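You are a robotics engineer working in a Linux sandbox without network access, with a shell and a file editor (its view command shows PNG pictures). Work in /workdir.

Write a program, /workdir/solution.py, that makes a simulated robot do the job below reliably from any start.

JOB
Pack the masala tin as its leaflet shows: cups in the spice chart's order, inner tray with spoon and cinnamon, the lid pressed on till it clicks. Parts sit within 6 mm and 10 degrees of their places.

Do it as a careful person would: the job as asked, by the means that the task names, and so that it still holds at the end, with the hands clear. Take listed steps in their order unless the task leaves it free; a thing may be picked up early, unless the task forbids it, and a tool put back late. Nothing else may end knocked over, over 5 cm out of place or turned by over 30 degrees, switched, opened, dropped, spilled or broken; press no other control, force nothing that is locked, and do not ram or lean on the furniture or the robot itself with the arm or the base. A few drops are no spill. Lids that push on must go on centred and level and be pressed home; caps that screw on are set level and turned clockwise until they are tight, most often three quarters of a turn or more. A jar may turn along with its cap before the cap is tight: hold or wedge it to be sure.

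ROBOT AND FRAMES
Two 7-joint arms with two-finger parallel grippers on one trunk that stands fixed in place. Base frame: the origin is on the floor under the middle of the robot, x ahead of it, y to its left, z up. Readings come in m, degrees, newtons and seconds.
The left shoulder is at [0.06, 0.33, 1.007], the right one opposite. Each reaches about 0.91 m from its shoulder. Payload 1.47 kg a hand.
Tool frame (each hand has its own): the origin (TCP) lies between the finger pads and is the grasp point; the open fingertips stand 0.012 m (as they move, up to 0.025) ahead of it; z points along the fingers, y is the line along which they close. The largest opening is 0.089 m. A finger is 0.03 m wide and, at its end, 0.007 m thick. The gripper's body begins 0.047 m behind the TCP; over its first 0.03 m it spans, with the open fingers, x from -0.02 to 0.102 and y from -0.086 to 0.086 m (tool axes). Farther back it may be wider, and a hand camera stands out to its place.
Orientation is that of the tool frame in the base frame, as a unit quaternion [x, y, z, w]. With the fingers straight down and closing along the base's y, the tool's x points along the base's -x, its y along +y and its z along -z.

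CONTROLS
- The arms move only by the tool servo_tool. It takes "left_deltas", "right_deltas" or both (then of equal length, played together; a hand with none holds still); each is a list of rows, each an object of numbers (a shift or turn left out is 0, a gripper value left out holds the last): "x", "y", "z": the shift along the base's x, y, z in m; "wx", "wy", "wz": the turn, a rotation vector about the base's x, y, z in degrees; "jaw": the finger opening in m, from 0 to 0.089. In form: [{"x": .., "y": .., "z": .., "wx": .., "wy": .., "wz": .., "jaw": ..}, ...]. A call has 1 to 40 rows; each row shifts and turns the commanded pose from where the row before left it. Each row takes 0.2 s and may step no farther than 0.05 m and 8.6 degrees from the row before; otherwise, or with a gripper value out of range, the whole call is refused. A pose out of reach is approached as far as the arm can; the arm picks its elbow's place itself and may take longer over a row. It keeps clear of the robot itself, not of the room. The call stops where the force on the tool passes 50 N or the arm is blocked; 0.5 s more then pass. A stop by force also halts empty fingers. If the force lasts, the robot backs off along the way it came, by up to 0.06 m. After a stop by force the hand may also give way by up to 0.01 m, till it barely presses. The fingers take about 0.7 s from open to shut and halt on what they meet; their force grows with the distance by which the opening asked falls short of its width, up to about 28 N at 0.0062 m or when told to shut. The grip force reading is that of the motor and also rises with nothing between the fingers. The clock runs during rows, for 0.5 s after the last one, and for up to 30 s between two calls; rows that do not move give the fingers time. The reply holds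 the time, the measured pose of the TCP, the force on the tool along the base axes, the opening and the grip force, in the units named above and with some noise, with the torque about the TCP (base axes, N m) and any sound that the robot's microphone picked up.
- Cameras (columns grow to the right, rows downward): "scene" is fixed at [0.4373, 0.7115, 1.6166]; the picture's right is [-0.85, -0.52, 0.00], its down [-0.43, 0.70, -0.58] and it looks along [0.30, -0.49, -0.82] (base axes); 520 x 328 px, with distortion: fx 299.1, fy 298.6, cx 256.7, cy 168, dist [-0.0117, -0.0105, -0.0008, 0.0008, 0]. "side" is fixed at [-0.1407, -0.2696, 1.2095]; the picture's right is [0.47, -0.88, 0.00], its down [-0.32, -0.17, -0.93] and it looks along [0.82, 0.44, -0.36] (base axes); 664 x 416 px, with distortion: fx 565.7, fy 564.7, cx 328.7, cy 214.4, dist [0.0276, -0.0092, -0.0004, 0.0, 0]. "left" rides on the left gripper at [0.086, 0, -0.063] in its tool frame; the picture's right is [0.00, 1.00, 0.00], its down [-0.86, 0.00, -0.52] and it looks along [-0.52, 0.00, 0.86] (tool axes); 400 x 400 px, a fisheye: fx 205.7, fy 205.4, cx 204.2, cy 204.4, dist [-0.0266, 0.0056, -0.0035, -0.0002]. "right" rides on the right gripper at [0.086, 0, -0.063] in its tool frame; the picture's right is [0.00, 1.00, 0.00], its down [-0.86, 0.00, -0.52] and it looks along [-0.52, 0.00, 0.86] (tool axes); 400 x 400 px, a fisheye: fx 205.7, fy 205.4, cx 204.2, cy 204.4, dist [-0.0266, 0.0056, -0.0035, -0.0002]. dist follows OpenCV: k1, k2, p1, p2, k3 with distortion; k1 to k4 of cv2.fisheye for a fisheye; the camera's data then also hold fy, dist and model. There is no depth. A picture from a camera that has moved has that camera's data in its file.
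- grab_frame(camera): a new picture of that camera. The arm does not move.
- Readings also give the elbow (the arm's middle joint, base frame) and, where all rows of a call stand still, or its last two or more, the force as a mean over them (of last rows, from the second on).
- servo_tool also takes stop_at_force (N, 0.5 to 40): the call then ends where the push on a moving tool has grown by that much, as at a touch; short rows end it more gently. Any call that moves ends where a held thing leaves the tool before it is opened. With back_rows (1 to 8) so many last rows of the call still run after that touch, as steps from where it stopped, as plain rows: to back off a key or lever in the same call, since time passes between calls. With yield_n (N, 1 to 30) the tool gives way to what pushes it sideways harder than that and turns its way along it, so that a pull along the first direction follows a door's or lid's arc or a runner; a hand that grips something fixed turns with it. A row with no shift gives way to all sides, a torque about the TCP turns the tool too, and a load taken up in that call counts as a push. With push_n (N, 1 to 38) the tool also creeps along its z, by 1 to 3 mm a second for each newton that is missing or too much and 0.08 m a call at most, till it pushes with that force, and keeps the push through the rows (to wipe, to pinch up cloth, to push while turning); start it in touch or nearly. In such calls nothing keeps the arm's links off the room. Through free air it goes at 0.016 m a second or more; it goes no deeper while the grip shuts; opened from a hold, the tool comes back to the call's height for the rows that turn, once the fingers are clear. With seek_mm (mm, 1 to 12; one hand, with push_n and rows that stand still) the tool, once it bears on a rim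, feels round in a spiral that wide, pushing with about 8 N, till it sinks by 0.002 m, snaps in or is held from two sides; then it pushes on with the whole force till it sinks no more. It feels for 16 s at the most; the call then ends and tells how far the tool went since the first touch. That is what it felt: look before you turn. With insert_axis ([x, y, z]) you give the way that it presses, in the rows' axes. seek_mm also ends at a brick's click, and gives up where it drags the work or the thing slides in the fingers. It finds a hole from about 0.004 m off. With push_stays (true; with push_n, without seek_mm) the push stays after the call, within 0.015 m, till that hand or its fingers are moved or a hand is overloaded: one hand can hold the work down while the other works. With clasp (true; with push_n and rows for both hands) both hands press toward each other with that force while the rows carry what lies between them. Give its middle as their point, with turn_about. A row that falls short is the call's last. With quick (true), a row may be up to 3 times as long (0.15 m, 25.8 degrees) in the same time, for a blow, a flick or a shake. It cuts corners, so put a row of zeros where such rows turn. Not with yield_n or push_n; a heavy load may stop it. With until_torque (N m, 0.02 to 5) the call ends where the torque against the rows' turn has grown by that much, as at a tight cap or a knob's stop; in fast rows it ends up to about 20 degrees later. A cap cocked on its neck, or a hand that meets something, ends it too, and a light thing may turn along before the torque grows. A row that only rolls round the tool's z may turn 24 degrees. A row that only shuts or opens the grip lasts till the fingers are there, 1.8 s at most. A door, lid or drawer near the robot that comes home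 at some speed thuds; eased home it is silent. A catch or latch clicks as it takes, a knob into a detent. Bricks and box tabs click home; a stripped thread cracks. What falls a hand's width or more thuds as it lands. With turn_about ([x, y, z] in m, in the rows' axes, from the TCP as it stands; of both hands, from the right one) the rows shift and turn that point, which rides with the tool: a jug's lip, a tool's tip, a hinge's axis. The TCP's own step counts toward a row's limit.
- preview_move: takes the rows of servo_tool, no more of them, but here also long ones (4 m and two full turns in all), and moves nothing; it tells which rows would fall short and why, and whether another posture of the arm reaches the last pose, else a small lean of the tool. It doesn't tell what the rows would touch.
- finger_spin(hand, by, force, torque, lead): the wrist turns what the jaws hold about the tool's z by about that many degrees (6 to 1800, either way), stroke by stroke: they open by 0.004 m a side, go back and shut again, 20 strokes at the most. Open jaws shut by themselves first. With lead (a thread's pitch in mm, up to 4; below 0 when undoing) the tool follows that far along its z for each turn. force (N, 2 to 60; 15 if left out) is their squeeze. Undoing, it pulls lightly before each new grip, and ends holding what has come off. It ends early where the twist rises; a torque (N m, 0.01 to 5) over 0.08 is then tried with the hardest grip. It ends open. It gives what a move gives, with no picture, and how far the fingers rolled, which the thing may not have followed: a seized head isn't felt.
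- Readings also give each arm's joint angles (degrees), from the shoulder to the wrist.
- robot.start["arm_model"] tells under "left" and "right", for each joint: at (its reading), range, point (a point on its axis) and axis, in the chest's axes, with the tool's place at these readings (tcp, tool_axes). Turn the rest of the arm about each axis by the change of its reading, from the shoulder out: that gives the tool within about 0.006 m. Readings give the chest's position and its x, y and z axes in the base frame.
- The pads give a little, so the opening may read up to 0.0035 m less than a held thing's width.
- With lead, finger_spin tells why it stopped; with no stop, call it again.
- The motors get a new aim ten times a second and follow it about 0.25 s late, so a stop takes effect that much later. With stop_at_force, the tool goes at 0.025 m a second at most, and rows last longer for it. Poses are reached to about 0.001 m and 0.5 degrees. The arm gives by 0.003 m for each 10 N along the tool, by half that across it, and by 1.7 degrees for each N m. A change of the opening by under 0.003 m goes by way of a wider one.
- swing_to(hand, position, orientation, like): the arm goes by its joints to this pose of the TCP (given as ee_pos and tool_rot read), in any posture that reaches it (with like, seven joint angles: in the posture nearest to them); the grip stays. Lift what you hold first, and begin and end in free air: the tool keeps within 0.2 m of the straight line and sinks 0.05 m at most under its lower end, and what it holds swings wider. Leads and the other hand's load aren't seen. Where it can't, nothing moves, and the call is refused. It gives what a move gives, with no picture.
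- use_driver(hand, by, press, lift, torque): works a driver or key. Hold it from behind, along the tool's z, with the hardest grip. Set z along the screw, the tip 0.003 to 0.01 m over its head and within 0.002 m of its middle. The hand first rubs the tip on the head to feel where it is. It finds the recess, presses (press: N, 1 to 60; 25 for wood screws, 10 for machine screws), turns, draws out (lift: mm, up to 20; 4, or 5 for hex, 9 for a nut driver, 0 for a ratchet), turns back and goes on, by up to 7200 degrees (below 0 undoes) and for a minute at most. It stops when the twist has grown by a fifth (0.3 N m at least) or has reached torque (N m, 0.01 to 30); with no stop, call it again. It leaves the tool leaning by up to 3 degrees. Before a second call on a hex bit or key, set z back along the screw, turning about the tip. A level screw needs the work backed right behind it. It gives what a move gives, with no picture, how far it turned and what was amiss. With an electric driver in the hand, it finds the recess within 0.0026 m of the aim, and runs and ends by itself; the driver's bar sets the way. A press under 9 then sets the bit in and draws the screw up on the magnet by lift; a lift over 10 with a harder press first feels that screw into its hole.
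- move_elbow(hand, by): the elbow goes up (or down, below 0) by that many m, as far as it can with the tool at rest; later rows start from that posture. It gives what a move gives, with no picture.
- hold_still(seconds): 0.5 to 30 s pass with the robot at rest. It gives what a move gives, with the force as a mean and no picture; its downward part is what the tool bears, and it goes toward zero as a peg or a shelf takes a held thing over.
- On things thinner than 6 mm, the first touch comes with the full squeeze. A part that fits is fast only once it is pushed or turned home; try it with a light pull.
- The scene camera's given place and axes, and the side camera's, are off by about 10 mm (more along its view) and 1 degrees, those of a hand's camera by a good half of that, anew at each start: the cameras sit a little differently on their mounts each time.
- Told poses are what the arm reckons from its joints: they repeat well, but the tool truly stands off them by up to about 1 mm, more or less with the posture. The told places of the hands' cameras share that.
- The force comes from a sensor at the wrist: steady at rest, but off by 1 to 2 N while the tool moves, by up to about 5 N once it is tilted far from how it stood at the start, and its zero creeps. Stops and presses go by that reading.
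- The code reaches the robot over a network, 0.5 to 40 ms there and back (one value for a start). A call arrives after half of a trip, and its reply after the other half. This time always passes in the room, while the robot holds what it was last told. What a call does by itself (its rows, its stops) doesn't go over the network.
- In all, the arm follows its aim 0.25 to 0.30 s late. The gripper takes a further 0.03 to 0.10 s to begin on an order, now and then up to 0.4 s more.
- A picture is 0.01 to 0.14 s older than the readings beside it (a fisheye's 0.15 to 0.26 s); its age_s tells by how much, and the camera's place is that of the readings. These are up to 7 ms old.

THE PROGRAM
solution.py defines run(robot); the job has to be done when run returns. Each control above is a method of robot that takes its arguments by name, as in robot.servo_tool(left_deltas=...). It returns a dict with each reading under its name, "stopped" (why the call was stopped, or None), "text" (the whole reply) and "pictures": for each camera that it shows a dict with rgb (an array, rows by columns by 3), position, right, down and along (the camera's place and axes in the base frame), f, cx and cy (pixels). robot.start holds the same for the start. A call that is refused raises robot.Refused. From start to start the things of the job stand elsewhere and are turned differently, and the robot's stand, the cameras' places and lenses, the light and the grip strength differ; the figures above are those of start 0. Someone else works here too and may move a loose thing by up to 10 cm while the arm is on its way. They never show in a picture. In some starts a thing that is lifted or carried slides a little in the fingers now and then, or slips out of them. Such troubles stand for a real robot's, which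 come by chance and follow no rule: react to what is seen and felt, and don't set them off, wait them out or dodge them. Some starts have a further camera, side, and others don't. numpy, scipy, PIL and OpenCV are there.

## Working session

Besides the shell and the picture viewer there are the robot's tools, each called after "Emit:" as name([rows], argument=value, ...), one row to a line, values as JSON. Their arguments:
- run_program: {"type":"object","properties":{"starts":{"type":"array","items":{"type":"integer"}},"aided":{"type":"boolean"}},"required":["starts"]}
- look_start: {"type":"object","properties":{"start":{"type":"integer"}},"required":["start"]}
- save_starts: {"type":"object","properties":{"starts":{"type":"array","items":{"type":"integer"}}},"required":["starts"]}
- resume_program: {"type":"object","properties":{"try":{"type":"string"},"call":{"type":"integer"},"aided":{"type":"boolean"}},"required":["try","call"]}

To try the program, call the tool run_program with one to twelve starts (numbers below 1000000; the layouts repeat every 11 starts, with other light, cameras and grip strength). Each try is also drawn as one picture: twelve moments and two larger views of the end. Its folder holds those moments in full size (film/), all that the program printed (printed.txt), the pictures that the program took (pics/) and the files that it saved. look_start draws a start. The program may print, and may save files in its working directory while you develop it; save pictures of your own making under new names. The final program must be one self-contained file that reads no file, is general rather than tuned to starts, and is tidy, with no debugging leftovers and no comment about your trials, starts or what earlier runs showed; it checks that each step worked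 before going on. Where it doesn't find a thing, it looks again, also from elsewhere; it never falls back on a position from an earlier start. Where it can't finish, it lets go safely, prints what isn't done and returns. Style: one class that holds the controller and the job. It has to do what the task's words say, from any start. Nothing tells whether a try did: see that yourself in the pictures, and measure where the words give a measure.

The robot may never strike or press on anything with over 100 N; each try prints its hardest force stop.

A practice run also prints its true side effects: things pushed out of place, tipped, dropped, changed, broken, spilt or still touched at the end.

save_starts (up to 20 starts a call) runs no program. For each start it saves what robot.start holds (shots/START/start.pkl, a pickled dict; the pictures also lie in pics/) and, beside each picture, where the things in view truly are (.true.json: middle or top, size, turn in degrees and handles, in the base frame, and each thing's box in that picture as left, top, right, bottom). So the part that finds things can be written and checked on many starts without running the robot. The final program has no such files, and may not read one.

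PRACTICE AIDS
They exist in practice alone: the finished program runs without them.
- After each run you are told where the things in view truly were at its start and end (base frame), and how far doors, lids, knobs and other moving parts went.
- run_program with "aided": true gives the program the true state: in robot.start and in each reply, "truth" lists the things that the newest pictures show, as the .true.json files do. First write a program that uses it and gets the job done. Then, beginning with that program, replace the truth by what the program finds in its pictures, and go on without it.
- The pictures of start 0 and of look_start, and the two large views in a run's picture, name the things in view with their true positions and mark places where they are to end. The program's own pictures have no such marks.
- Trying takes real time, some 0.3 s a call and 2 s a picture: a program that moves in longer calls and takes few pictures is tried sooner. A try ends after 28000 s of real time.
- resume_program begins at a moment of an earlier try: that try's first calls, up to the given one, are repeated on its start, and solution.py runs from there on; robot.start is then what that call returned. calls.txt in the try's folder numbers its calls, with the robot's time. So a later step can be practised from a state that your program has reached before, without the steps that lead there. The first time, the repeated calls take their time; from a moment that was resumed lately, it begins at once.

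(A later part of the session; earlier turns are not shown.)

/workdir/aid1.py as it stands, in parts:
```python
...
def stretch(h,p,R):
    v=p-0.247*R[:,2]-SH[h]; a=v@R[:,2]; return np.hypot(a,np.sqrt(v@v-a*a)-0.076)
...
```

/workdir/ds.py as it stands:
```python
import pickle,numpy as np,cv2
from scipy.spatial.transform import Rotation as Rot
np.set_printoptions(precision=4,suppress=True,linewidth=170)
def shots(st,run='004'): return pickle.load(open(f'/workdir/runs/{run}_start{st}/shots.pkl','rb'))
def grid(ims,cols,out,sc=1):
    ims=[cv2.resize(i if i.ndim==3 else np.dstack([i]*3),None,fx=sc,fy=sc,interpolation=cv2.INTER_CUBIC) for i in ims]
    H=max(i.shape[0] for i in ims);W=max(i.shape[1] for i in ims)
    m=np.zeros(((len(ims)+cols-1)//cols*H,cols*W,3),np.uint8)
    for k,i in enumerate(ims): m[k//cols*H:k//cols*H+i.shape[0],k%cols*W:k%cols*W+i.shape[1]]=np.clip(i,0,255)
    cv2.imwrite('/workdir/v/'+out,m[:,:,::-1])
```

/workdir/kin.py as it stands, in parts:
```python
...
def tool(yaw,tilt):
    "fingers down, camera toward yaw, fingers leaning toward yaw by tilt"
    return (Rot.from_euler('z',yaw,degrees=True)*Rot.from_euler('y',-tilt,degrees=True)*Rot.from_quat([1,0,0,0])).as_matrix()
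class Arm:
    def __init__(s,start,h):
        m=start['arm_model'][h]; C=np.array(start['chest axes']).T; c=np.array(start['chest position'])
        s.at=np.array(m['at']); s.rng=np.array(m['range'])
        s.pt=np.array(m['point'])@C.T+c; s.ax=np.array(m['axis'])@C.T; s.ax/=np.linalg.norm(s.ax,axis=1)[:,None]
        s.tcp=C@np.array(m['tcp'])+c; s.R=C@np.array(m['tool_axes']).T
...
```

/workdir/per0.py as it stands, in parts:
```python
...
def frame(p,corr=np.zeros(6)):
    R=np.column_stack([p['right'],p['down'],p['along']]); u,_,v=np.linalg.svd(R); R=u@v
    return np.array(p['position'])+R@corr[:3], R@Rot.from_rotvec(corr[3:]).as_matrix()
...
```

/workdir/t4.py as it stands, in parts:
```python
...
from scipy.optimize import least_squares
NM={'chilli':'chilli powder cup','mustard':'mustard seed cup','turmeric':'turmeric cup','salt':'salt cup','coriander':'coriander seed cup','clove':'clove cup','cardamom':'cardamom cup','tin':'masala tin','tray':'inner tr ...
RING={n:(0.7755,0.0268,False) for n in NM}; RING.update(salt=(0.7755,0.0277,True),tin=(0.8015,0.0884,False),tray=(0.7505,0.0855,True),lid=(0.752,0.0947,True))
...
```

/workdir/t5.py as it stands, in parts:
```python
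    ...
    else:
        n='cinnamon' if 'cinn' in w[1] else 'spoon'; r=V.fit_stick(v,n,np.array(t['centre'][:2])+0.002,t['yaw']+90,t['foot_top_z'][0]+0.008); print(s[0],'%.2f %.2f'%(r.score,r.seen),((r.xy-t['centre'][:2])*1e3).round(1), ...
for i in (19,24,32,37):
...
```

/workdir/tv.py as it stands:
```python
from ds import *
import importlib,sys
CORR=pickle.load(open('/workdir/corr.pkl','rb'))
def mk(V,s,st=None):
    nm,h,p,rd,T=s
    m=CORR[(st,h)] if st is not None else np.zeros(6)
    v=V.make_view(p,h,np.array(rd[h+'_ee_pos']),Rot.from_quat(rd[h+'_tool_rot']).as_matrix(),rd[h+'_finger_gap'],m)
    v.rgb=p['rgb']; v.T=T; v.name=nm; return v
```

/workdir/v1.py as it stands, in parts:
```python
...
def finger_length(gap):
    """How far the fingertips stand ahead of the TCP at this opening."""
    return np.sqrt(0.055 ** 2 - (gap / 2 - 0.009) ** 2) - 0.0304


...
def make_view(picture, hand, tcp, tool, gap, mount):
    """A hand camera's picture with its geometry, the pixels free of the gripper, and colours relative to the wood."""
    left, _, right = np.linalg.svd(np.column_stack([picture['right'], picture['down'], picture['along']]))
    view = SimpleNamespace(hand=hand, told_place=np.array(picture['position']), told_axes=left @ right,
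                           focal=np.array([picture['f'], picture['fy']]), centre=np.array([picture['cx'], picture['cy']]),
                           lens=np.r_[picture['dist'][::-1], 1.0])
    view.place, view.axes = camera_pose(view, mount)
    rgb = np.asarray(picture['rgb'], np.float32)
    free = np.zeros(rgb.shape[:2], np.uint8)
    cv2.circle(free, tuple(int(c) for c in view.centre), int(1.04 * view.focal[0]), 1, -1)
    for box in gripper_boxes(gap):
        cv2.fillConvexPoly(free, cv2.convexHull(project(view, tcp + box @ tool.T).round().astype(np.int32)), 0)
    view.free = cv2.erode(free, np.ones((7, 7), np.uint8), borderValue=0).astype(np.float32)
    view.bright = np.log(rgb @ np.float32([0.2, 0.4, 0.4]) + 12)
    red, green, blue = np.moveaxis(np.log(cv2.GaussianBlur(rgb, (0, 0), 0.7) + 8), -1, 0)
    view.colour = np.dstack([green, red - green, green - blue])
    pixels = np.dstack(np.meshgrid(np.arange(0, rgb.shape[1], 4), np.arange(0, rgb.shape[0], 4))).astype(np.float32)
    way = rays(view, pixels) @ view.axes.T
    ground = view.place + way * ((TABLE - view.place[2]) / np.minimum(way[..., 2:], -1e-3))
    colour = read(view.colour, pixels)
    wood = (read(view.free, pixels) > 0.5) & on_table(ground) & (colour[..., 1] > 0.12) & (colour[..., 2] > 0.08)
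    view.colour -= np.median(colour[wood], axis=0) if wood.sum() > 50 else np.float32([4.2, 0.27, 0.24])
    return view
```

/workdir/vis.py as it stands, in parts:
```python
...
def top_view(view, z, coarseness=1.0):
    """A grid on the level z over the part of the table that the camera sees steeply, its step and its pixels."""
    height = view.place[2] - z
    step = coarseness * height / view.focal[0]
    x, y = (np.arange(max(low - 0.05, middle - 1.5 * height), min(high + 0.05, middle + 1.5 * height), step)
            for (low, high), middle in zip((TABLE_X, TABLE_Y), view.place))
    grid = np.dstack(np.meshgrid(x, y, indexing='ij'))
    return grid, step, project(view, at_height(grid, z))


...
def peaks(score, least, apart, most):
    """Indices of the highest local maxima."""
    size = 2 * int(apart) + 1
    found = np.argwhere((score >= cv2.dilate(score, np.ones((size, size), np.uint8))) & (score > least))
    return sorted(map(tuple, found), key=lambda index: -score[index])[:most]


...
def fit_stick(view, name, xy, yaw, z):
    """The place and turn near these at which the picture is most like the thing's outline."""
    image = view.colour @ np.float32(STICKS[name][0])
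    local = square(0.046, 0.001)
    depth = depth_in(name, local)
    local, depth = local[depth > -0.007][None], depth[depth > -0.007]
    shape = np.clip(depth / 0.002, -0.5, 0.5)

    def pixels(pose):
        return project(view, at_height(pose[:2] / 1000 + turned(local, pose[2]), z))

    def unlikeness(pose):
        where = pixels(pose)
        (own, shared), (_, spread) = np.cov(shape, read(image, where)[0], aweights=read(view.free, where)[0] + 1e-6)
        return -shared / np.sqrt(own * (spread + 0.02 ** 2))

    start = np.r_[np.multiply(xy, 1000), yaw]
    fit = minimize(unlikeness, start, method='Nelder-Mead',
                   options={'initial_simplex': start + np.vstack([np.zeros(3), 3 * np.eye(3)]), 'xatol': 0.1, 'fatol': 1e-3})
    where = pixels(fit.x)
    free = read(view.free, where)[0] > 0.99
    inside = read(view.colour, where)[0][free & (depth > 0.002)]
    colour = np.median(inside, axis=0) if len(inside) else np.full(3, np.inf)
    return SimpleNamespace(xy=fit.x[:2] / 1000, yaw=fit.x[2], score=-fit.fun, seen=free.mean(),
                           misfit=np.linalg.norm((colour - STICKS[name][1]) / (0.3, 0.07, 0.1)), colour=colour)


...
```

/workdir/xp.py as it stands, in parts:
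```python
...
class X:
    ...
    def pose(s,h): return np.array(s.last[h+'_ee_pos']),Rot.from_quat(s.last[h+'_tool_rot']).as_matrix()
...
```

```bash
cd /workdir && cat > core.py <<'E'
"""Packs the masala tin as its leaflet shows, by sight of the two hand cameras and by touch.

The left hand puts every part in; the right hand brings it the parts that it cannot reach.
Lengths are in metres, angles in degrees, places in the base frame.
"""
import itertools
from types import SimpleNamespace

import cv2
import numpy as np
from scipy.ndimage import gaussian_filter1d
from scipy.optimize import least_squares, minimize
from scipy.spatial.transform import Rotation

# ---------------------------------------------------------------- the room and the robot

TABLE = 0.74
TABLE_X, TABLE_Y = (0.50, 0.88), (-0.48, 0.76)  # the table's top in front of the leaflet and the chart
LEAFLET_LEAN = 0.52
SHOULDERS = {'left': np.array([0.06, 0.33, 1.007]), 'right': np.array([0.06, -0.33, 1.007])}
PARKS = {'left': np.array([0.56, 0.40, 0.94]), 'right': np.array([0.55, -0.33, 0.95])}
ELBOW_UP = [0, -10, 0, 125, 0, 55, 0]
CAMERA = np.array([0.086, 0.0, -0.063])
OPEN = 0.089
HALF_PAD = 0.015
# Where the cameras look over the table from: hand, the camera's place, the tool's yaw.
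STANDS = [('left', (0.67, 0.52, 1.03), 10), ('left', (0.64, 0.40, 0.98), 80), ('left', (0.67, 0.28, 1.03), 0),
          ('left', (0.67, 0.04, 1.03), -20), ('left', (0.65, 0.10, 0.98), -80),
          ('right', (0.65, -0.26, 0.98), -70), ('right', (0.68, -0.28, 1.03), 0),
          ('right', (0.68, -0.08, 1.03), 20), ('right', (0.64, -0.05, 0.98), 80)]

# ---------------------------------------------------------------- the tin and its parts

TIN_FLOOR, CUP_RIMS, TIN_RIM = TABLE + 0.004, TABLE + 0.040, TABLE + 0.062
TIN_INSIDE = 0.0876
CARRY = TIN_RIM + 0.014
# The spice chart: each cup's bearing from the tin's middle, counted from straight ahead; the salt stands in the middle.
CHART = {'turmeric': 0, 'mustard': 60, 'chilli': 120, 'cardamom': 180, 'clove': -120, 'coriander': -60}
CHART_RADIUS = 0.058
FRAMES = {'spoon': 0.042, 'cinnamon': -0.042}
CUPS = ('chilli', 'mustard', 'turmeric', 'salt', 'coriander', 'clove', 'cardamom')
STEPS = CUPS + ('tray', 'cinnamon', 'spoon', 'lid')
# radius, height: its bulk; seat: the level of its foot when packed; ring: height and radius of the edge it is seen by;
# width, opening, hold: the fingers' gap on it and on the way to it, and their tips' height; repeat: the turn that leaves it alike.
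PARTS = {name: SimpleNamespace(radius=0.0277, height=0.036, seat=TIN_FLOOR, ring=(0.0355, 0.0269),
                               width=0.0545, opening=0.075, hold=0.026, repeat=None) for name in CUPS}
PARTS.update(
    tin=SimpleNamespace(radius=0.091, height=0.062, seat=TABLE, ring=(0.0615, 0.0884)),
    tray=SimpleNamespace(radius=0.086, height=0.019, seat=CUP_RIMS, ring=(0.0115, 0.085),
                         width=0.017, opening=0.036, hold=0.006, repeat=180),
    cinnamon=SimpleNamespace(radius=0.039, height=0.012, seat=CUP_RIMS + 0.003,
                             width=0.023, opening=0.045, hold=0.002, repeat=180),
    spoon=SimpleNamespace(radius=0.039, height=0.011, seat=CUP_RIMS + 0.003,
                          width=0.012, opening=0.036, hold=0.002, repeat=360),
    lid=SimpleNamespace(radius=0.094, height=0.038, seat=TABLE + 0.052, ring=(0.013, 0.0941),
                        width=0.029, opening=0.05, hold=0.022, repeat=None))
# Colours are logarithms relative to the table's wood: brightness, red - green, green - blue; for spices also graininess.
SPICES = {'chilli': (-0.35, 0.56, -0.08, 0.05), 'mustard': (-0.65, -0.20, -0.19, 0.07), 'turmeric': (0.40, 0.04, 0.68, 0.05),
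          'salt': (0.80, -0.24, -0.17, 0.05), 'coriander': (0.0, -0.11, 0.13, 0.18), 'clove': (-0.35, 0.05, -0.05, 0.09),
          'cardamom': (0.0, -0.47, 0.34, 0.15)}
SPICE_SPREAD = (0.3, 0.07, 0.08, 0.08)
# For the long parts: the mix of the channels in which each stands out, and its own colour.
STICKS = {'cinnamon': ((-0.1, 2.0, -0.75), (-0.13, 0.15, 0.08)), 'spoon': ((0.03, -0.6, 1.0), (0.38, -0.03, 0.17))}
STICK_SPREAD = (0.35, 0.07, 0.1)


# ---------------------------------------------------------------- geometry

def heading(degrees):
    angle = np.radians(degrees)
    return np.stack([np.cos(angle), np.sin(angle)], -1)


def bearing(vector):
    return float(np.degrees(np.arctan2(vector[1], vector[0])))


def wrapped(degrees, repeat=360):
    return (degrees + repeat / 2) % repeat - repeat / 2


def turned(points, degrees):
    cos, sin = heading(degrees)
    return np.asarray(points) @ np.array([[cos, sin], [-sin, cos]])


def length(vectors):
    return np.linalg.norm(vectors, axis=-1)


def at_height(xy, z):
    xy = np.asarray(xy, float)
    return np.concatenate([xy, np.broadcast_to(z, xy.shape[:-1])[..., None]], -1)


def square(half, step):
    side = np.arange(-np.ceil(half / step), np.ceil(half / step) + 1) * step
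    return np.dstack(np.meshgrid(side, side, indexing='ij'))


def on_table(xy, margin=0.0):
    x, y = xy[..., 0], xy[..., 1]
    return (x > TABLE_X[0] + margin) & (x < TABLE_X[1] - margin) & (y > TABLE_Y[0] + margin) & (y < TABLE_Y[1] - margin)


def tool_axes(yaw, tilt):
    """Fingers down, the camera's side toward yaw, and the fingers leaning that way by tilt."""
    return Rotation.from_euler('ZYX', [yaw, -tilt, 180], degrees=True).as_matrix()


def finger_length(gap):
    """How far the fingertips stand ahead of the TCP at this opening."""
    return np.sqrt(0.055 ** 2 - (gap / 2 - 0.009) ** 2) - 0.0304


def corner_drop(tilt):
    """How far the lower corner of a leaning fingertip lies under its middle."""
    return HALF_PAD * np.sin(np.radians(tilt))


def gripper_boxes(gap):
    """The extents, in tool axes, of the gripper's body and of each finger's pad, rib and links."""
    tip, inner = finger_length(gap), gap / 2
    boxes = [((-0.021, 0.021), (-0.06, 0.06), (-0.077, -0.047))]
    for side in (1, -1):
        boxes += [((-HALF_PAD, HALF_PAD), (side * inner, side * (inner + 0.007)), (tip - 0.045, tip)),
                  ((-0.008, 0.008), (side * inner, side * (inner + 0.014)), (tip - 0.045, tip - 0.008)),
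                  ((-0.014, 0.014), (side * inner, side * (inner + 0.041)), (-0.06, tip - 0.045))]
    return boxes


def gripper_points(gap):
    """Points all over the gripper and its camera, in tool axes."""
    boxes = gripper_boxes(gap) + [((0.02, 0.102), (-0.04, 0.04), (-0.077, -0.047))]
    return np.array([point for box in boxes for point in itertools.product(*(np.linspace(*span, 5) for span in box))])


def in_reach(hand, tcp, tool):
    """Whether the arm gets its wrist to where this pose needs it, with a little to spare."""
    wrist = tcp - 0.247 * tool[:, 2] - SHOULDERS[hand]
    along = wrist @ tool[:, 2]
    return np.hypot(along, np.sqrt(wrist @ wrist - along ** 2) - 0.076) < 0.632


# ---------------------------------------------------------------- pictures

def camera_pose(view, mount):
    """The camera's true place and axes, given the error of its mount (shift and turn in its own axes)."""
    return view.told_place + view.told_axes @ mount[:3], view.told_axes @ Rotation.from_rotvec(mount[3:]).as_matrix()


def project(view, points):
    seen = (points - view.place) @ view.axes
    radius = np.hypot(seen[..., 0], seen[..., 1]) + 1e-12
    angle = np.arctan2(radius, seen[..., 2])
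    bent = angle * np.polyval(view.lens, angle ** 2)
    return (seen[..., :2] * (bent / radius)[..., None] * view.focal + view.centre).astype(np.float32)


def rays(view, pixels):
    """The directions of pixels in the camera's axes."""
    flat = (pixels - view.centre) / view.focal
    angle = bent = length(flat) + 1e-12
    for _ in range(6):
        angle = bent / np.polyval(view.lens, angle ** 2)
    return np.concatenate([flat * (np.sin(angle) / bent)[..., None], np.cos(angle)[..., None]], -1)


def read(image, pixels):
    return cv2.remap(image, pixels[..., 0], pixels[..., 1], cv2.INTER_LINEAR)


def is_free(view, pixels):
    return read(view.free, pixels) > 0.99


def hide(view, points):
    """Marks the part of the picture that a body with these corners covers."""
    hull = cv2.convexHull(project(view, points.reshape(-1, 3)).round().astype(np.int32))
    cv2.fillConvexPoly(view.free, hull, 0.0)
    cv2.polylines(view.free, [hull], True, 0.0, 6)


def make_view(picture, hand, tcp, tool, gap, mount):
    """A hand camera's picture with its geometry, the pixels free of the gripper, and colours relative to the wood."""
    left, _, right = np.linalg.svd(np.column_stack([picture['right'], picture['down'], picture['along']]))
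    view = SimpleNamespace(hand=hand, told_place=np.array(picture['position']), told_axes=left @ right,
                           focal=np.array([picture['f'], picture['fy']]), centre=np.array([picture['cx'], picture['cy']]),
                           lens=np.r_[picture['dist'][::-1], 1.0])
    view.place, view.axes = camera_pose(view, mount)
    rgb = np.asarray(picture['rgb'], np.float32)
    pixels = np.dstack(np.meshgrid(np.arange(rgb.shape[1]), np.arange(rgb.shape[0]))).astype(np.float32)
    view.free = np.pad(length(pixels - view.centre) < 1.02 * view.focal[0], 0).astype(np.float32)
    for box in gripper_boxes(gap):
        hide(view, tcp + np.array(list(itertools.product(*box))) @ tool.T)
    view.bright = np.log(rgb @ np.float32([0.2, 0.4, 0.4]) + 12)
    red, green, blue = np.moveaxis(np.log(cv2.GaussianBlur(rgb, (0, 0), 0.7) + 8), -1, 0)
    view.colour = np.dstack([green, red - green, green - blue])
    way, colour = rays(view, pixels[::4, ::4]) @ view.axes.T, view.colour[::4, ::4]
    ground = view.place + way * (TABLE - view.place[2]) / np.minimum(way[..., 2:], -1e-3)
    table = (view.free[::4, ::4] > 0) & on_table(ground)
    wood = table & (colour[..., 1] > 0.12) & (colour[..., 2] > 0.08)
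    view.colour -= np.median(colour[wood if wood.sum() > 50 else view.free[::4, ::4] > 0], axis=0)
    return view


def pixel_size(view, point):
    return length(point - view.place) / view.focal[0]


def slant(view, xy, z):
    """The tangent of the angle between the line of sight to a point and the vertical."""
    return length(xy - view.place[:2]) / (view.place[2] - z)


def top_view(view, z, coarseness):
    """A grid on the level z over the part of the table that the camera sees steeply, its step and its pixels."""
    height = view.place[2] - z
    step = coarseness * height / view.focal[0]
    x, y = (np.arange(max(low - 0.05, middle - 1.5 * height), min(high + 0.08, middle + 1.5 * height), step)
            for (low, high), middle in zip((TABLE_X, TABLE_Y), view.place))
    grid = np.dstack(np.meshgrid(x, y, indexing='ij'))
    return grid, step, project(view, at_height(grid, z))


def correlate(image, kernel):
    return cv2.filter2D(image.astype(np.float32), -1, kernel.astype(np.float32), borderType=cv2.BORDER_CONSTANT)


def peaks(score, least, apart, most):
    """Indices of the highest local maxima."""
    score, size = score.astype(np.float32), 2 * int(apart) + 1
    found = np.argwhere((score >= cv2.dilate(score, np.ones((size, size), np.uint8))) & (score > least))
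    return sorted(map(tuple, found), key=lambda index: -score[index])[:most]


def patch(view, xy, z, inner, outer):
    """The colours of the visible part of an annulus."""
    offsets = square(outer, outer / 10)
    pixels = project(view, at_height(xy + offsets, z))
    return read(view.colour, pixels)[(length(offsets) >= inner) & (length(offsets) <= outer) & is_free(view, pixels)]


def ring_candidates(view, z, radius, slack, most):
    """Middles round which thin bright lines run in a circle of about this radius."""
    grid, step, pixels = top_view(view, z, 1.0)
    smooth = cv2.GaussianBlur(read(view.bright, pixels), (0, 0), 1.1)
    xx, xy, yy = (cv2.Sobel(smooth, cv2.CV_32F, across, 2 - across, ksize=3) / 4 for across in (0, 1, 2))
    skew = np.hypot(xx - yy, 2 * xy) + 1e-9
    vote = is_free(view, pixels) * np.clip((skew - xx - yy) / 0.04, 0, 1) / skew
    offsets = square(radius + 3 * (slack + step), step)
    band = np.exp(-0.5 * ((length(offsets) - radius) / max(slack, step)) ** 2)
    twice = 2 * np.arctan2(offsets[..., 1], offsets[..., 0])
    votes = correlate(vote * (yy - xx), band * np.cos(twice)) - correlate(vote * 2 * xy, band * np.sin(twice))
    score = votes * step / (5 * np.pi * radius) * on_table(grid)
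    return [grid[index] for index in peaks(score, 0.15, 0.5 * radius / step, most)]


def fit_ring(view, xy, z, radius, reach, stretch, solid=False):
    """The bright rim (if solid, the edge of a bright disc) within reach of a level circle; its radius may be off by stretch."""
    normals = heading(np.arange(0, 360, 4))
    modes = np.column_stack([normals, np.ones(len(normals))])
    step = pixel_size(view, at_height(xy, z)) / 3
    circle, rows = np.r_[xy, radius], np.arange(len(normals))
    for shift, grow in ((reach, stretch), (4 * step, min(stretch, 3 * step))):
        middle = int((1.42 * shift + grow) / step) + 14
        across = np.arange(-middle, middle + 1) * step
        pixels = project(view, at_height(circle[:2] + normals[:, None] * (circle[2] + across)[None, :, None], z))
        free = is_free(view, pixels)
        slope = gaussian_filter1d(read(view.bright, pixels), 3.0, axis=1, order=1 if solid else 2)
        response = -(35 if solid else 180) * slope * free
        tries = np.stack(np.meshgrid(*(np.linspace(-span, span, 2 * int(np.clip(span / step / 2, 3, 12)) + 1)
                                       for span in (shift, shift, grow))), -1).reshape(-1, 3)
        columns = np.rint(tries @ modes.T / step).astype(int) + middle
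        scores = np.tanh(response)[rows, columns].mean(1)
        best = scores.argmax()
        origin, circle = circle, circle + tries[best]
    window = response[rows[:, None], columns[best][:, None] + np.arange(-4, 5)]
    top = window[:, 1:-1].argmax(1) + 1
    before, peak, after = (window[rows, top + k] for k in (-1, 0, 1))
    good = (peak > 0.3) & (peak >= before) & (peak >= after)
    fraction = np.clip(0.5 * (before - after) / np.minimum(before - 2 * peak + after, -1e-9), -1, 1)
    outward = (columns[best] - middle + top - 4 + fraction) * step
    unknowns = 3 if stretch else 2
    for _ in range(4):
        miss = outward - modes @ (circle - origin)
        root = np.sqrt(good * np.tanh(np.abs(peak)) / (1 + (miss / (1.5 * step)) ** 2))
        circle[:unknowns] += np.linalg.lstsq(modes[:, :unknowns] * root[:, None], miss * root, rcond=0.05)[0]
    good &= np.abs(outward - modes @ (circle - origin)) < 2.5 * step
    edge = project(view, at_height(origin[:2] + normals * (origin[2] + outward)[:, None], z))[good]
    seen = free[rows, columns[best]].mean()
    return SimpleNamespace(xy=circle[:2], radius=circle[2], score=scores[best] / max(seen, 0.3), seen=seen, edge=edge)


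def spice_in(view, xy, rim):
    """The spice that a cup holds, or None if its colour is like none of them."""
    colours = patch(view, xy, rim - 0.009, 0.0, 0.013)
    if len(colours) < 100:
        return None
    looks = np.r_[np.median(colours, axis=0), colours[:, 0].std()]
    misfit = {name: length((looks - usual) / SPICE_SPREAD) for name, usual in SPICES.items()}
    name = min(misfit, key=misfit.get)
    return name if misfit[name] < 4.5 else None


def sighting(view, name, base, fit, yaw=0.0):
    """A thing as one picture shows it; its rank is higher for a clear, whole and steep sight."""
    return SimpleNamespace(name=name, xy=fit.xy, base=base, yaw=yaw, fit=fit, view=view,
                           rank=fit.score * np.sqrt(fit.seen) - 0.15 * slant(view, fit.xy, base))


def see_cups(view, base, doubt=0.0):
    """The cups that stand on this level. doubt is the share by which sizes may seem wrong."""
    height, radius = PARTS['salt'].ring
    rim, found = base + height, []
    for xy in ring_candidates(view, rim, radius, 0.001, 12):
        fit = fit_ring(view, xy, rim, radius, 0.003, 0.002)
        name, least = spice_in(view, fit.xy, rim), 0.62
        if name == 'salt':
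            around = patch(view, fit.xy, rim, 0.032, 0.042)
            if len(around) and np.median(around[:, 1]) > -0.13:
                fit, least = fit_ring(view, fit.xy, rim, radius + 0.0007, 0.003, 0.002, solid=True), 0.5
        if (name and fit.score > least and fit.seen > 0.55 and slant(view, fit.xy, rim) < 1.15
                and abs(fit.radius - radius) < 0.002 + doubt * radius):
            found.append(sighting(view, name, base, fit))
    return found


def see_disc(view, name, base, doubt=0.0, share=0.55):
    """The tin, the tray or the lid on this level, if at least this share of its edge is in sight."""
    height, radius = PARTS[name].ring
    slack, found = 0.0015 + doubt * radius, []
    for xy in ring_candidates(view, base + height, radius, 0.002, 3):
        fit = fit_ring(view, xy, base + height, radius, 0.006, slack, solid=name != 'tin' and base == TABLE)
        if (fit.score > 0.68 and fit.seen > share and slant(view, fit.xy, base + height) < 1.1
                and abs(fit.radius - radius) < slack + 0.0005):
            found.append(sighting(view, name, base, fit))
    return found


def frames_yaw(view, xy, base):
    """The direction of the tray's two frames, or None if they do not stand out."""
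    along, across = np.linspace(-0.038, 0.038, 20), np.arange(-20, 21) * 0.0004
    lines = np.concatenate([np.dstack(np.meshgrid(along, offset + across, indexing='ij'))
                            for offset in (-0.0595, -0.025, 0.025, 0.0595)])
    blur = pixel_size(view, at_height(xy, base)) / 0.0004
    yaws, scores = np.arange(-90, 90, 0.5), []
    for yaw in yaws:
        pixels = project(view, at_height(xy + turned(lines, yaw), base + 0.005))
        bend = gaussian_filter1d(read(view.bright, pixels), blur, axis=1, order=2) * blur ** 2 * is_free(view, pixels)
        scores.append(np.mean(np.tanh(bend / 0.02).reshape(4, len(along), -1).mean(1)[:, 10:-10] ** 2))
    scores = gaussian_filter1d(scores, 2.0, mode='wrap')
    return yaws[scores.argmax()] if scores.max() > 3 * np.median(scores) else None


def stick_shape(name, local):
    """How far points lie inside the outline of the cinnamon or the spoon (bowl toward +x), and how they stand out."""
    along, across = local[..., 0], np.abs(local[..., 1])
    if name == 'cinnamon':
        depth = np.minimum(0.037 - np.abs(along), 0.0115 - across)
        return depth, np.clip(depth / 0.002 + 0.5, 0, 1) * (1 + 0.5 * np.exp(-(across / 0.002) ** 2))
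    depth = np.maximum(0.013 - np.hypot(along - 0.025, across), np.minimum(0.0055 - across, 0.026 - np.abs(along + 0.012)))
    return depth, np.clip(depth / 0.002 + 0.5, 0, 1)


def stick_candidates(view, name, z):
    """Places and turns at which the top view is most like the part's outline."""
    grid, step, pixels = top_view(view, z, 2.0)
    image = read(cv2.GaussianBlur(view.colour @ np.float32(STICKS[name][0]), (0, 0), 0.8), pixels) * is_free(view, pixels)
    offsets = square(0.047, step)
    best, turn = np.zeros(image.shape), np.zeros(image.shape)
    for yaw in range(0, PARTS[name].repeat, 12):
        depth, shape = stick_shape(name, turned(offsets, -yaw))
        window = (depth > -0.008) / np.sum(depth > -0.008)
        shape = shape - np.sum(window * shape)
        spread = correlate(image ** 2, window) - correlate(image, window) ** 2
        score = correlate(image, window * shape) / np.sqrt((spread + 0.03 ** 2) * np.sum(window * shape ** 2))
        turn[score > best] = yaw
        best = np.maximum(best, score)
    return [(grid[index], turn[index]) for index in peaks(best * on_table(grid), 0.4, 0.02 / step, 3)]


def fit_stick(view, name, xy, yaw, z):
    """The place and turn near these at which the picture is most like the part's outline."""
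    image = view.colour @ np.float32(STICKS[name][0])
    local = square(0.046, 0.0013)
    depth, shape = stick_shape(name, local)
    local, shape, depth = local[depth > -0.007][None], shape[depth > -0.007], depth[depth > -0.007]

    def pixels(pose):
        return project(view, at_height(pose[:2] / 1000 + turned(local, pose[2]), z))

    def unlikeness(pose):
        where = pixels(pose)
        (own, shared), (_, spread) = np.cov(shape, read(image, where)[0], aweights=read(view.free, where)[0] + 1e-6)
        return -shared / np.sqrt(own * (spread + 0.02 ** 2) + 1e-12)

    start = np.r_[1000 * xy, yaw]
    best = minimize(unlikeness, start, method='Nelder-Mead',
                    options={'initial_simplex': start + 3 * np.eye(4, 3, -1), 'xatol': 0.1, 'fatol': 1e-3})
    free = is_free(view, pixels(best.x))[0]
    inside = read(view.colour, pixels(best.x))[0][free & (depth > 0.002)]
    misfit = length((np.median(inside, axis=0) - STICKS[name][1]) / STICK_SPREAD) if len(inside) else np.inf
    return SimpleNamespace(xy=best.x[:2] / 1000, yaw=wrapped(best.x[2], PARTS[name].repeat), score=-best.fun,
                           seen=free.mean(), misfit=misfit)


def see_stick(view, name, base):
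    """The cinnamon or the spoon on this level."""
    z, found = base + 0.008, []
    for xy, yaw in stick_candidates(view, name, z):
        fits = [fit_stick(view, name, xy, yaw + flip, z) for flip in range(0, PARTS[name].repeat, 180)]
        fit = max(fits, key=lambda fit: fit.score)
        if fit.score > 0.68 and fit.misfit < 3.5 and fit.seen > 0.75 and slant(view, fit.xy, z) < 1.15:
            found.append(sighting(view, name, base, fit, fit.yaw))
    return found


def see(view, name, base, share=0.55):
    """The best sighting of a thing on this level, or None."""
    if name in CUPS:
        found = [cup for cup in see_cups(view, base) if cup.name == name]
    elif name in STICKS:
        found = see_stick(view, name, base)
    else:
        found = see_disc(view, name, base, share=share)
    best = max(found, key=lambda thing: thing.rank, default=None)
    if best and name == 'tray':
        best.yaw = frames_yaw(view, best.xy, base)
    return best if best and best.yaw is not None else None


def see_round_things(view, doubt=0.0):
    """The cups, tin, tray and lid on the table. Of two discs in one place the clearer one counts."""
    discs = []
    for disc in sorted((disc for name in ('tin', 'tray', 'lid') for disc in see_disc(view, name, TABLE, doubt)),
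                       key=lambda disc: -disc.fit.score):
        if all(length(disc.xy - other.xy) > 0.12 for other in discs):
            discs.append(disc)
    return discs + see_cups(view, TABLE, doubt)


def fit_mounts(sightings):
    """The errors of the two cameras' mounts with which all views agree best on the edges of the round things."""
    places = {name: np.median([seen.xy for seen in sightings if seen.name == name], axis=0)
              for name in sorted({seen.name for seen in sightings})}
    edges = [(seen, list(places).index(seen.name), rays(seen.view, seen.fit.edge))
             for seen in sightings if length(seen.xy - places[seen.name]) < 0.025]

    def misses(unknowns):
        mounts, middles = dict(zip(SHOULDERS, unknowns[:12].reshape(2, 6))), unknowns[12:].reshape(-1, 2)
        errors = [unknowns[:12] / np.tile([0.003] * 3 + [0.005] * 3, 2)]
        for seen, index, directions in edges:
            height, radius = PARTS[seen.name].ring
            place, axes = camera_pose(seen.view, mounts[seen.view.hand])
            way = directions @ axes.T
            distance = (TABLE + height - place[2]) / way[:, 2]
            miss = length(place[:2] + way[:, :2] * distance[:, None] - middles[index]) - radius
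            errors.append((miss - 0.0007 * (seen.name == 'salt')) / distance * seen.view.focal[0])
        return np.concatenate(errors)

    start = np.r_[np.zeros(12), np.ravel(list(places.values()))]
    for loss in ('soft_l1', 'cauchy'):
        start = least_squares(misses, start, loss=loss, f_scale=0.5, x_scale=0.001, max_nfev=40).x
    return dict(zip(SHOULDERS, start[:12].reshape(2, 6)))
E
cat > t6.py <<'E'
from tv import *; import core as V,time
NM={'chilli':'chilli powder cup','mustard':'mustard seed cup','turmeric':'turmeric cup','salt':'salt cup','coriander':'coriander seed cup','clove':'clove cup','cardamom':'cardamom cup','tin':'masala tin','tray':'inner tray','lid':'masala tin lid','spoon':'spice spoon','cinnamon':'cinnamon stick'}
from kin import tool
print(np.abs(V.tool_axes(30,20)-tool(30,20)).max())
for st in(0,2,5,7,8,14):
    S=shots(st); T={}; t0=time.time()
    for s in S: T.update(s[4])
    def mkv(s,m): nm,h,p,rd,_=s; return V.make_view(p,h,np.array(rd[h+'_ee_pos']),Rot.from_quat(rd[h+'_tool_rot']).as_matrix(),rd[h+'_finger_gap'],m[h])
    m={'left':np.zeros(6),'right':np.zeros(6)}; ks=[0,1,2,3,4,10,11,12,13]
    for doubt in(0.05,0):
        ss=[x for k in ks for x in V.see_round_things(mkv(S[k],m),doubt)]; m=V.fit_mounts(ss)
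        print(st,len(ss),'bad',[(x.name,round(x.fit.score,2),x.xy.round(3).tolist()) for x in ss if np.linalg.norm(x.xy-T[NM[x.name]]['centre'][:2])>(0.025 if doubt else 0.005)])
    t1=time.time(); out=[]
    for k,n in((5,'turmeric'),(6,'coriander'),(7,'mustard'),(8,'tray'),(9,'tin'),(14,'clove'),(15,'cinnamon'),(16,'spoon'),(17,'lid'),(10,'cinnamon'),(10,'spoon')):
        x=V.see(mkv(S[k],m),n,0.74); out.append(n[:4]+(' None' if x is None else ' %.1f,%.1f s%.2f'%(*((x.xy-T[NM[n]]['centre'][:2])*1e3),x.fit.score)))
    print('  ',' | '.join(out),'t %.1f %.1f'%(t1-t0,time.time()-t1))
    f=[(k,x.name,round(x.fit.score,2)) for k in range(10) for n in V.STICKS for x in V.see_stick(mkv(S[k],m),n,0.74) if np.linalg.norm(x.xy-T[NM[n]]['centre'][:2])>0.008]; print('   false sticks',f)
E
OMP_NUM_THREADS=1 python3 t6.py
```

```text
2.220446049250313e-16
0 37 bad []
0 36 bad []
   turm -2.1,0.3 s0.98 | cori -2.1,0.4 s0.98 | must -1.3,0.4 s1.00 | tray -2.3,0.8 s0.96 | tin -1.7,0.8 s0.96 | clov -1.4,0.3 s0.99 | cinn -0.2,-0.1 s0.89 | spoo -0.9,-0.9 s0.89 | lid -0.9,0.0 s0.86 | cinn 0.5,0.2 s0.92 | spoo -0.2,0.0 s0.84 t 8.5 2.4
   false sticks []
2 35 bad []
2 35 bad []
   turm -0.1,0.3 s0.97 | cori -0.4,0.1 s0.98 | must 0.9,-0.1 s1.00 | tray -0.6,-0.0 s0.96 | tin -0.7,0.6 s0.93 | clov -1.4,-0.3 s0.99 | cinn 0.5,0.2 s0.86 | spoo -0.1,-0.5 s0.90 | lid -0.2,-0.2 s0.85 | cinn 0.5,0.5 s0.92 | spoo -0.7,0.5 s0.86 t 7.5 2.7
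   false sticks []
5 35 bad []
5 33 bad []
   turm -1.1,-1.8 s0.99 | cori -1.0,-1.8 s0.99 | must -1.7,-1.7 s1.00 | tray -0.9,-1.7 s0.98 | tin -1.7,-1.5 s0.99 | clov 0.2,-1.0 s0.99 | cinn 0.3,-0.7 s0.88 | spoo 0.7,-1.5 s0.87 | lid 0.1,-0.8 s0.82 | cinn 0.8,-0.3 s0.92 | spoo 1.1,-1.5 s0.82 t 7.8 3.0
   false sticks []
7 36 bad [('tray', np.float64(0.87), [0.788, -0.102])]
7 38 bad []
   turm -0.3,-0.4 s0.99 | cori 0.2,-0.4 s1.00 | must 0.0,-0.2 s1.00 | tray -0.2,-0.4 s0.97 | tin -1.0,-0.1 s0.97 | clov -0.6,-1.1 s0.98 | cinn 1.0,-0.2 s0.87 | spoo -0.7,-0.9 s0.89 | lid 0.7,-0.3 s0.82 | cinn 0.7,-0.4 s0.91 | spoo 0.3,-0.3 s0.87 t 7.4 3.0
   false sticks []
8 42 bad [('mustard', np.float64(0.63), [0.573, 0.326]), ('salt', np.float64(0.53), [0.698, -0.023]), ('mustard', np.float64(0.66), [0.547, 0.098])]
8 38 bad [('salt', np.float64(0.52), [0.687, -0.016])]
   turm -0.3,-0.2 s0.99 | cori 0.0,-0.6 s1.00 | must -0.1,0.1 s1.00 | tray -0.1,0.2 s0.99 | tin -0.2,-0.5 s0.99 | clov 0.1,1.0 s0.99 | cinn 1.2,-0.0 s0.83 | spoo 0.2,-0.0 s0.85 | lid 0.8,0.7 s0.80 | cinn 1.0,0.0 s0.89 | spoo 1.7,0.4 s0.82 t 6.0 2.2
   false sticks [(0, 'cinnamon', np.float64(0.69)), (1, 'cinnamon', np.float64(0.69)), (4, 'cinnamon', np.float64(0.68))]
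14 38 bad []
14 38 bad []
   turm -0.8,0.5 s0.99 | cori -0.6,1.2 s1.00 | must 0.0,0.8 s1.00 | tray -1.0,0.4 s0.99 | tin -1.0,0.5 s1.00 | clov -0.0,-1.1 s0.94 | cinn 0.7,-1.6 s0.87 | spoo 0.3,-1.9 s0.90 | lid 0.9,-0.2 s0.78 | cinn 0.7,-1.4 s0.89 | spoo 2.7,-0.7 s0.82 t 7.4 2.0
   false sticks [(2, 'cinnamon', np.float64(0.68))]
```

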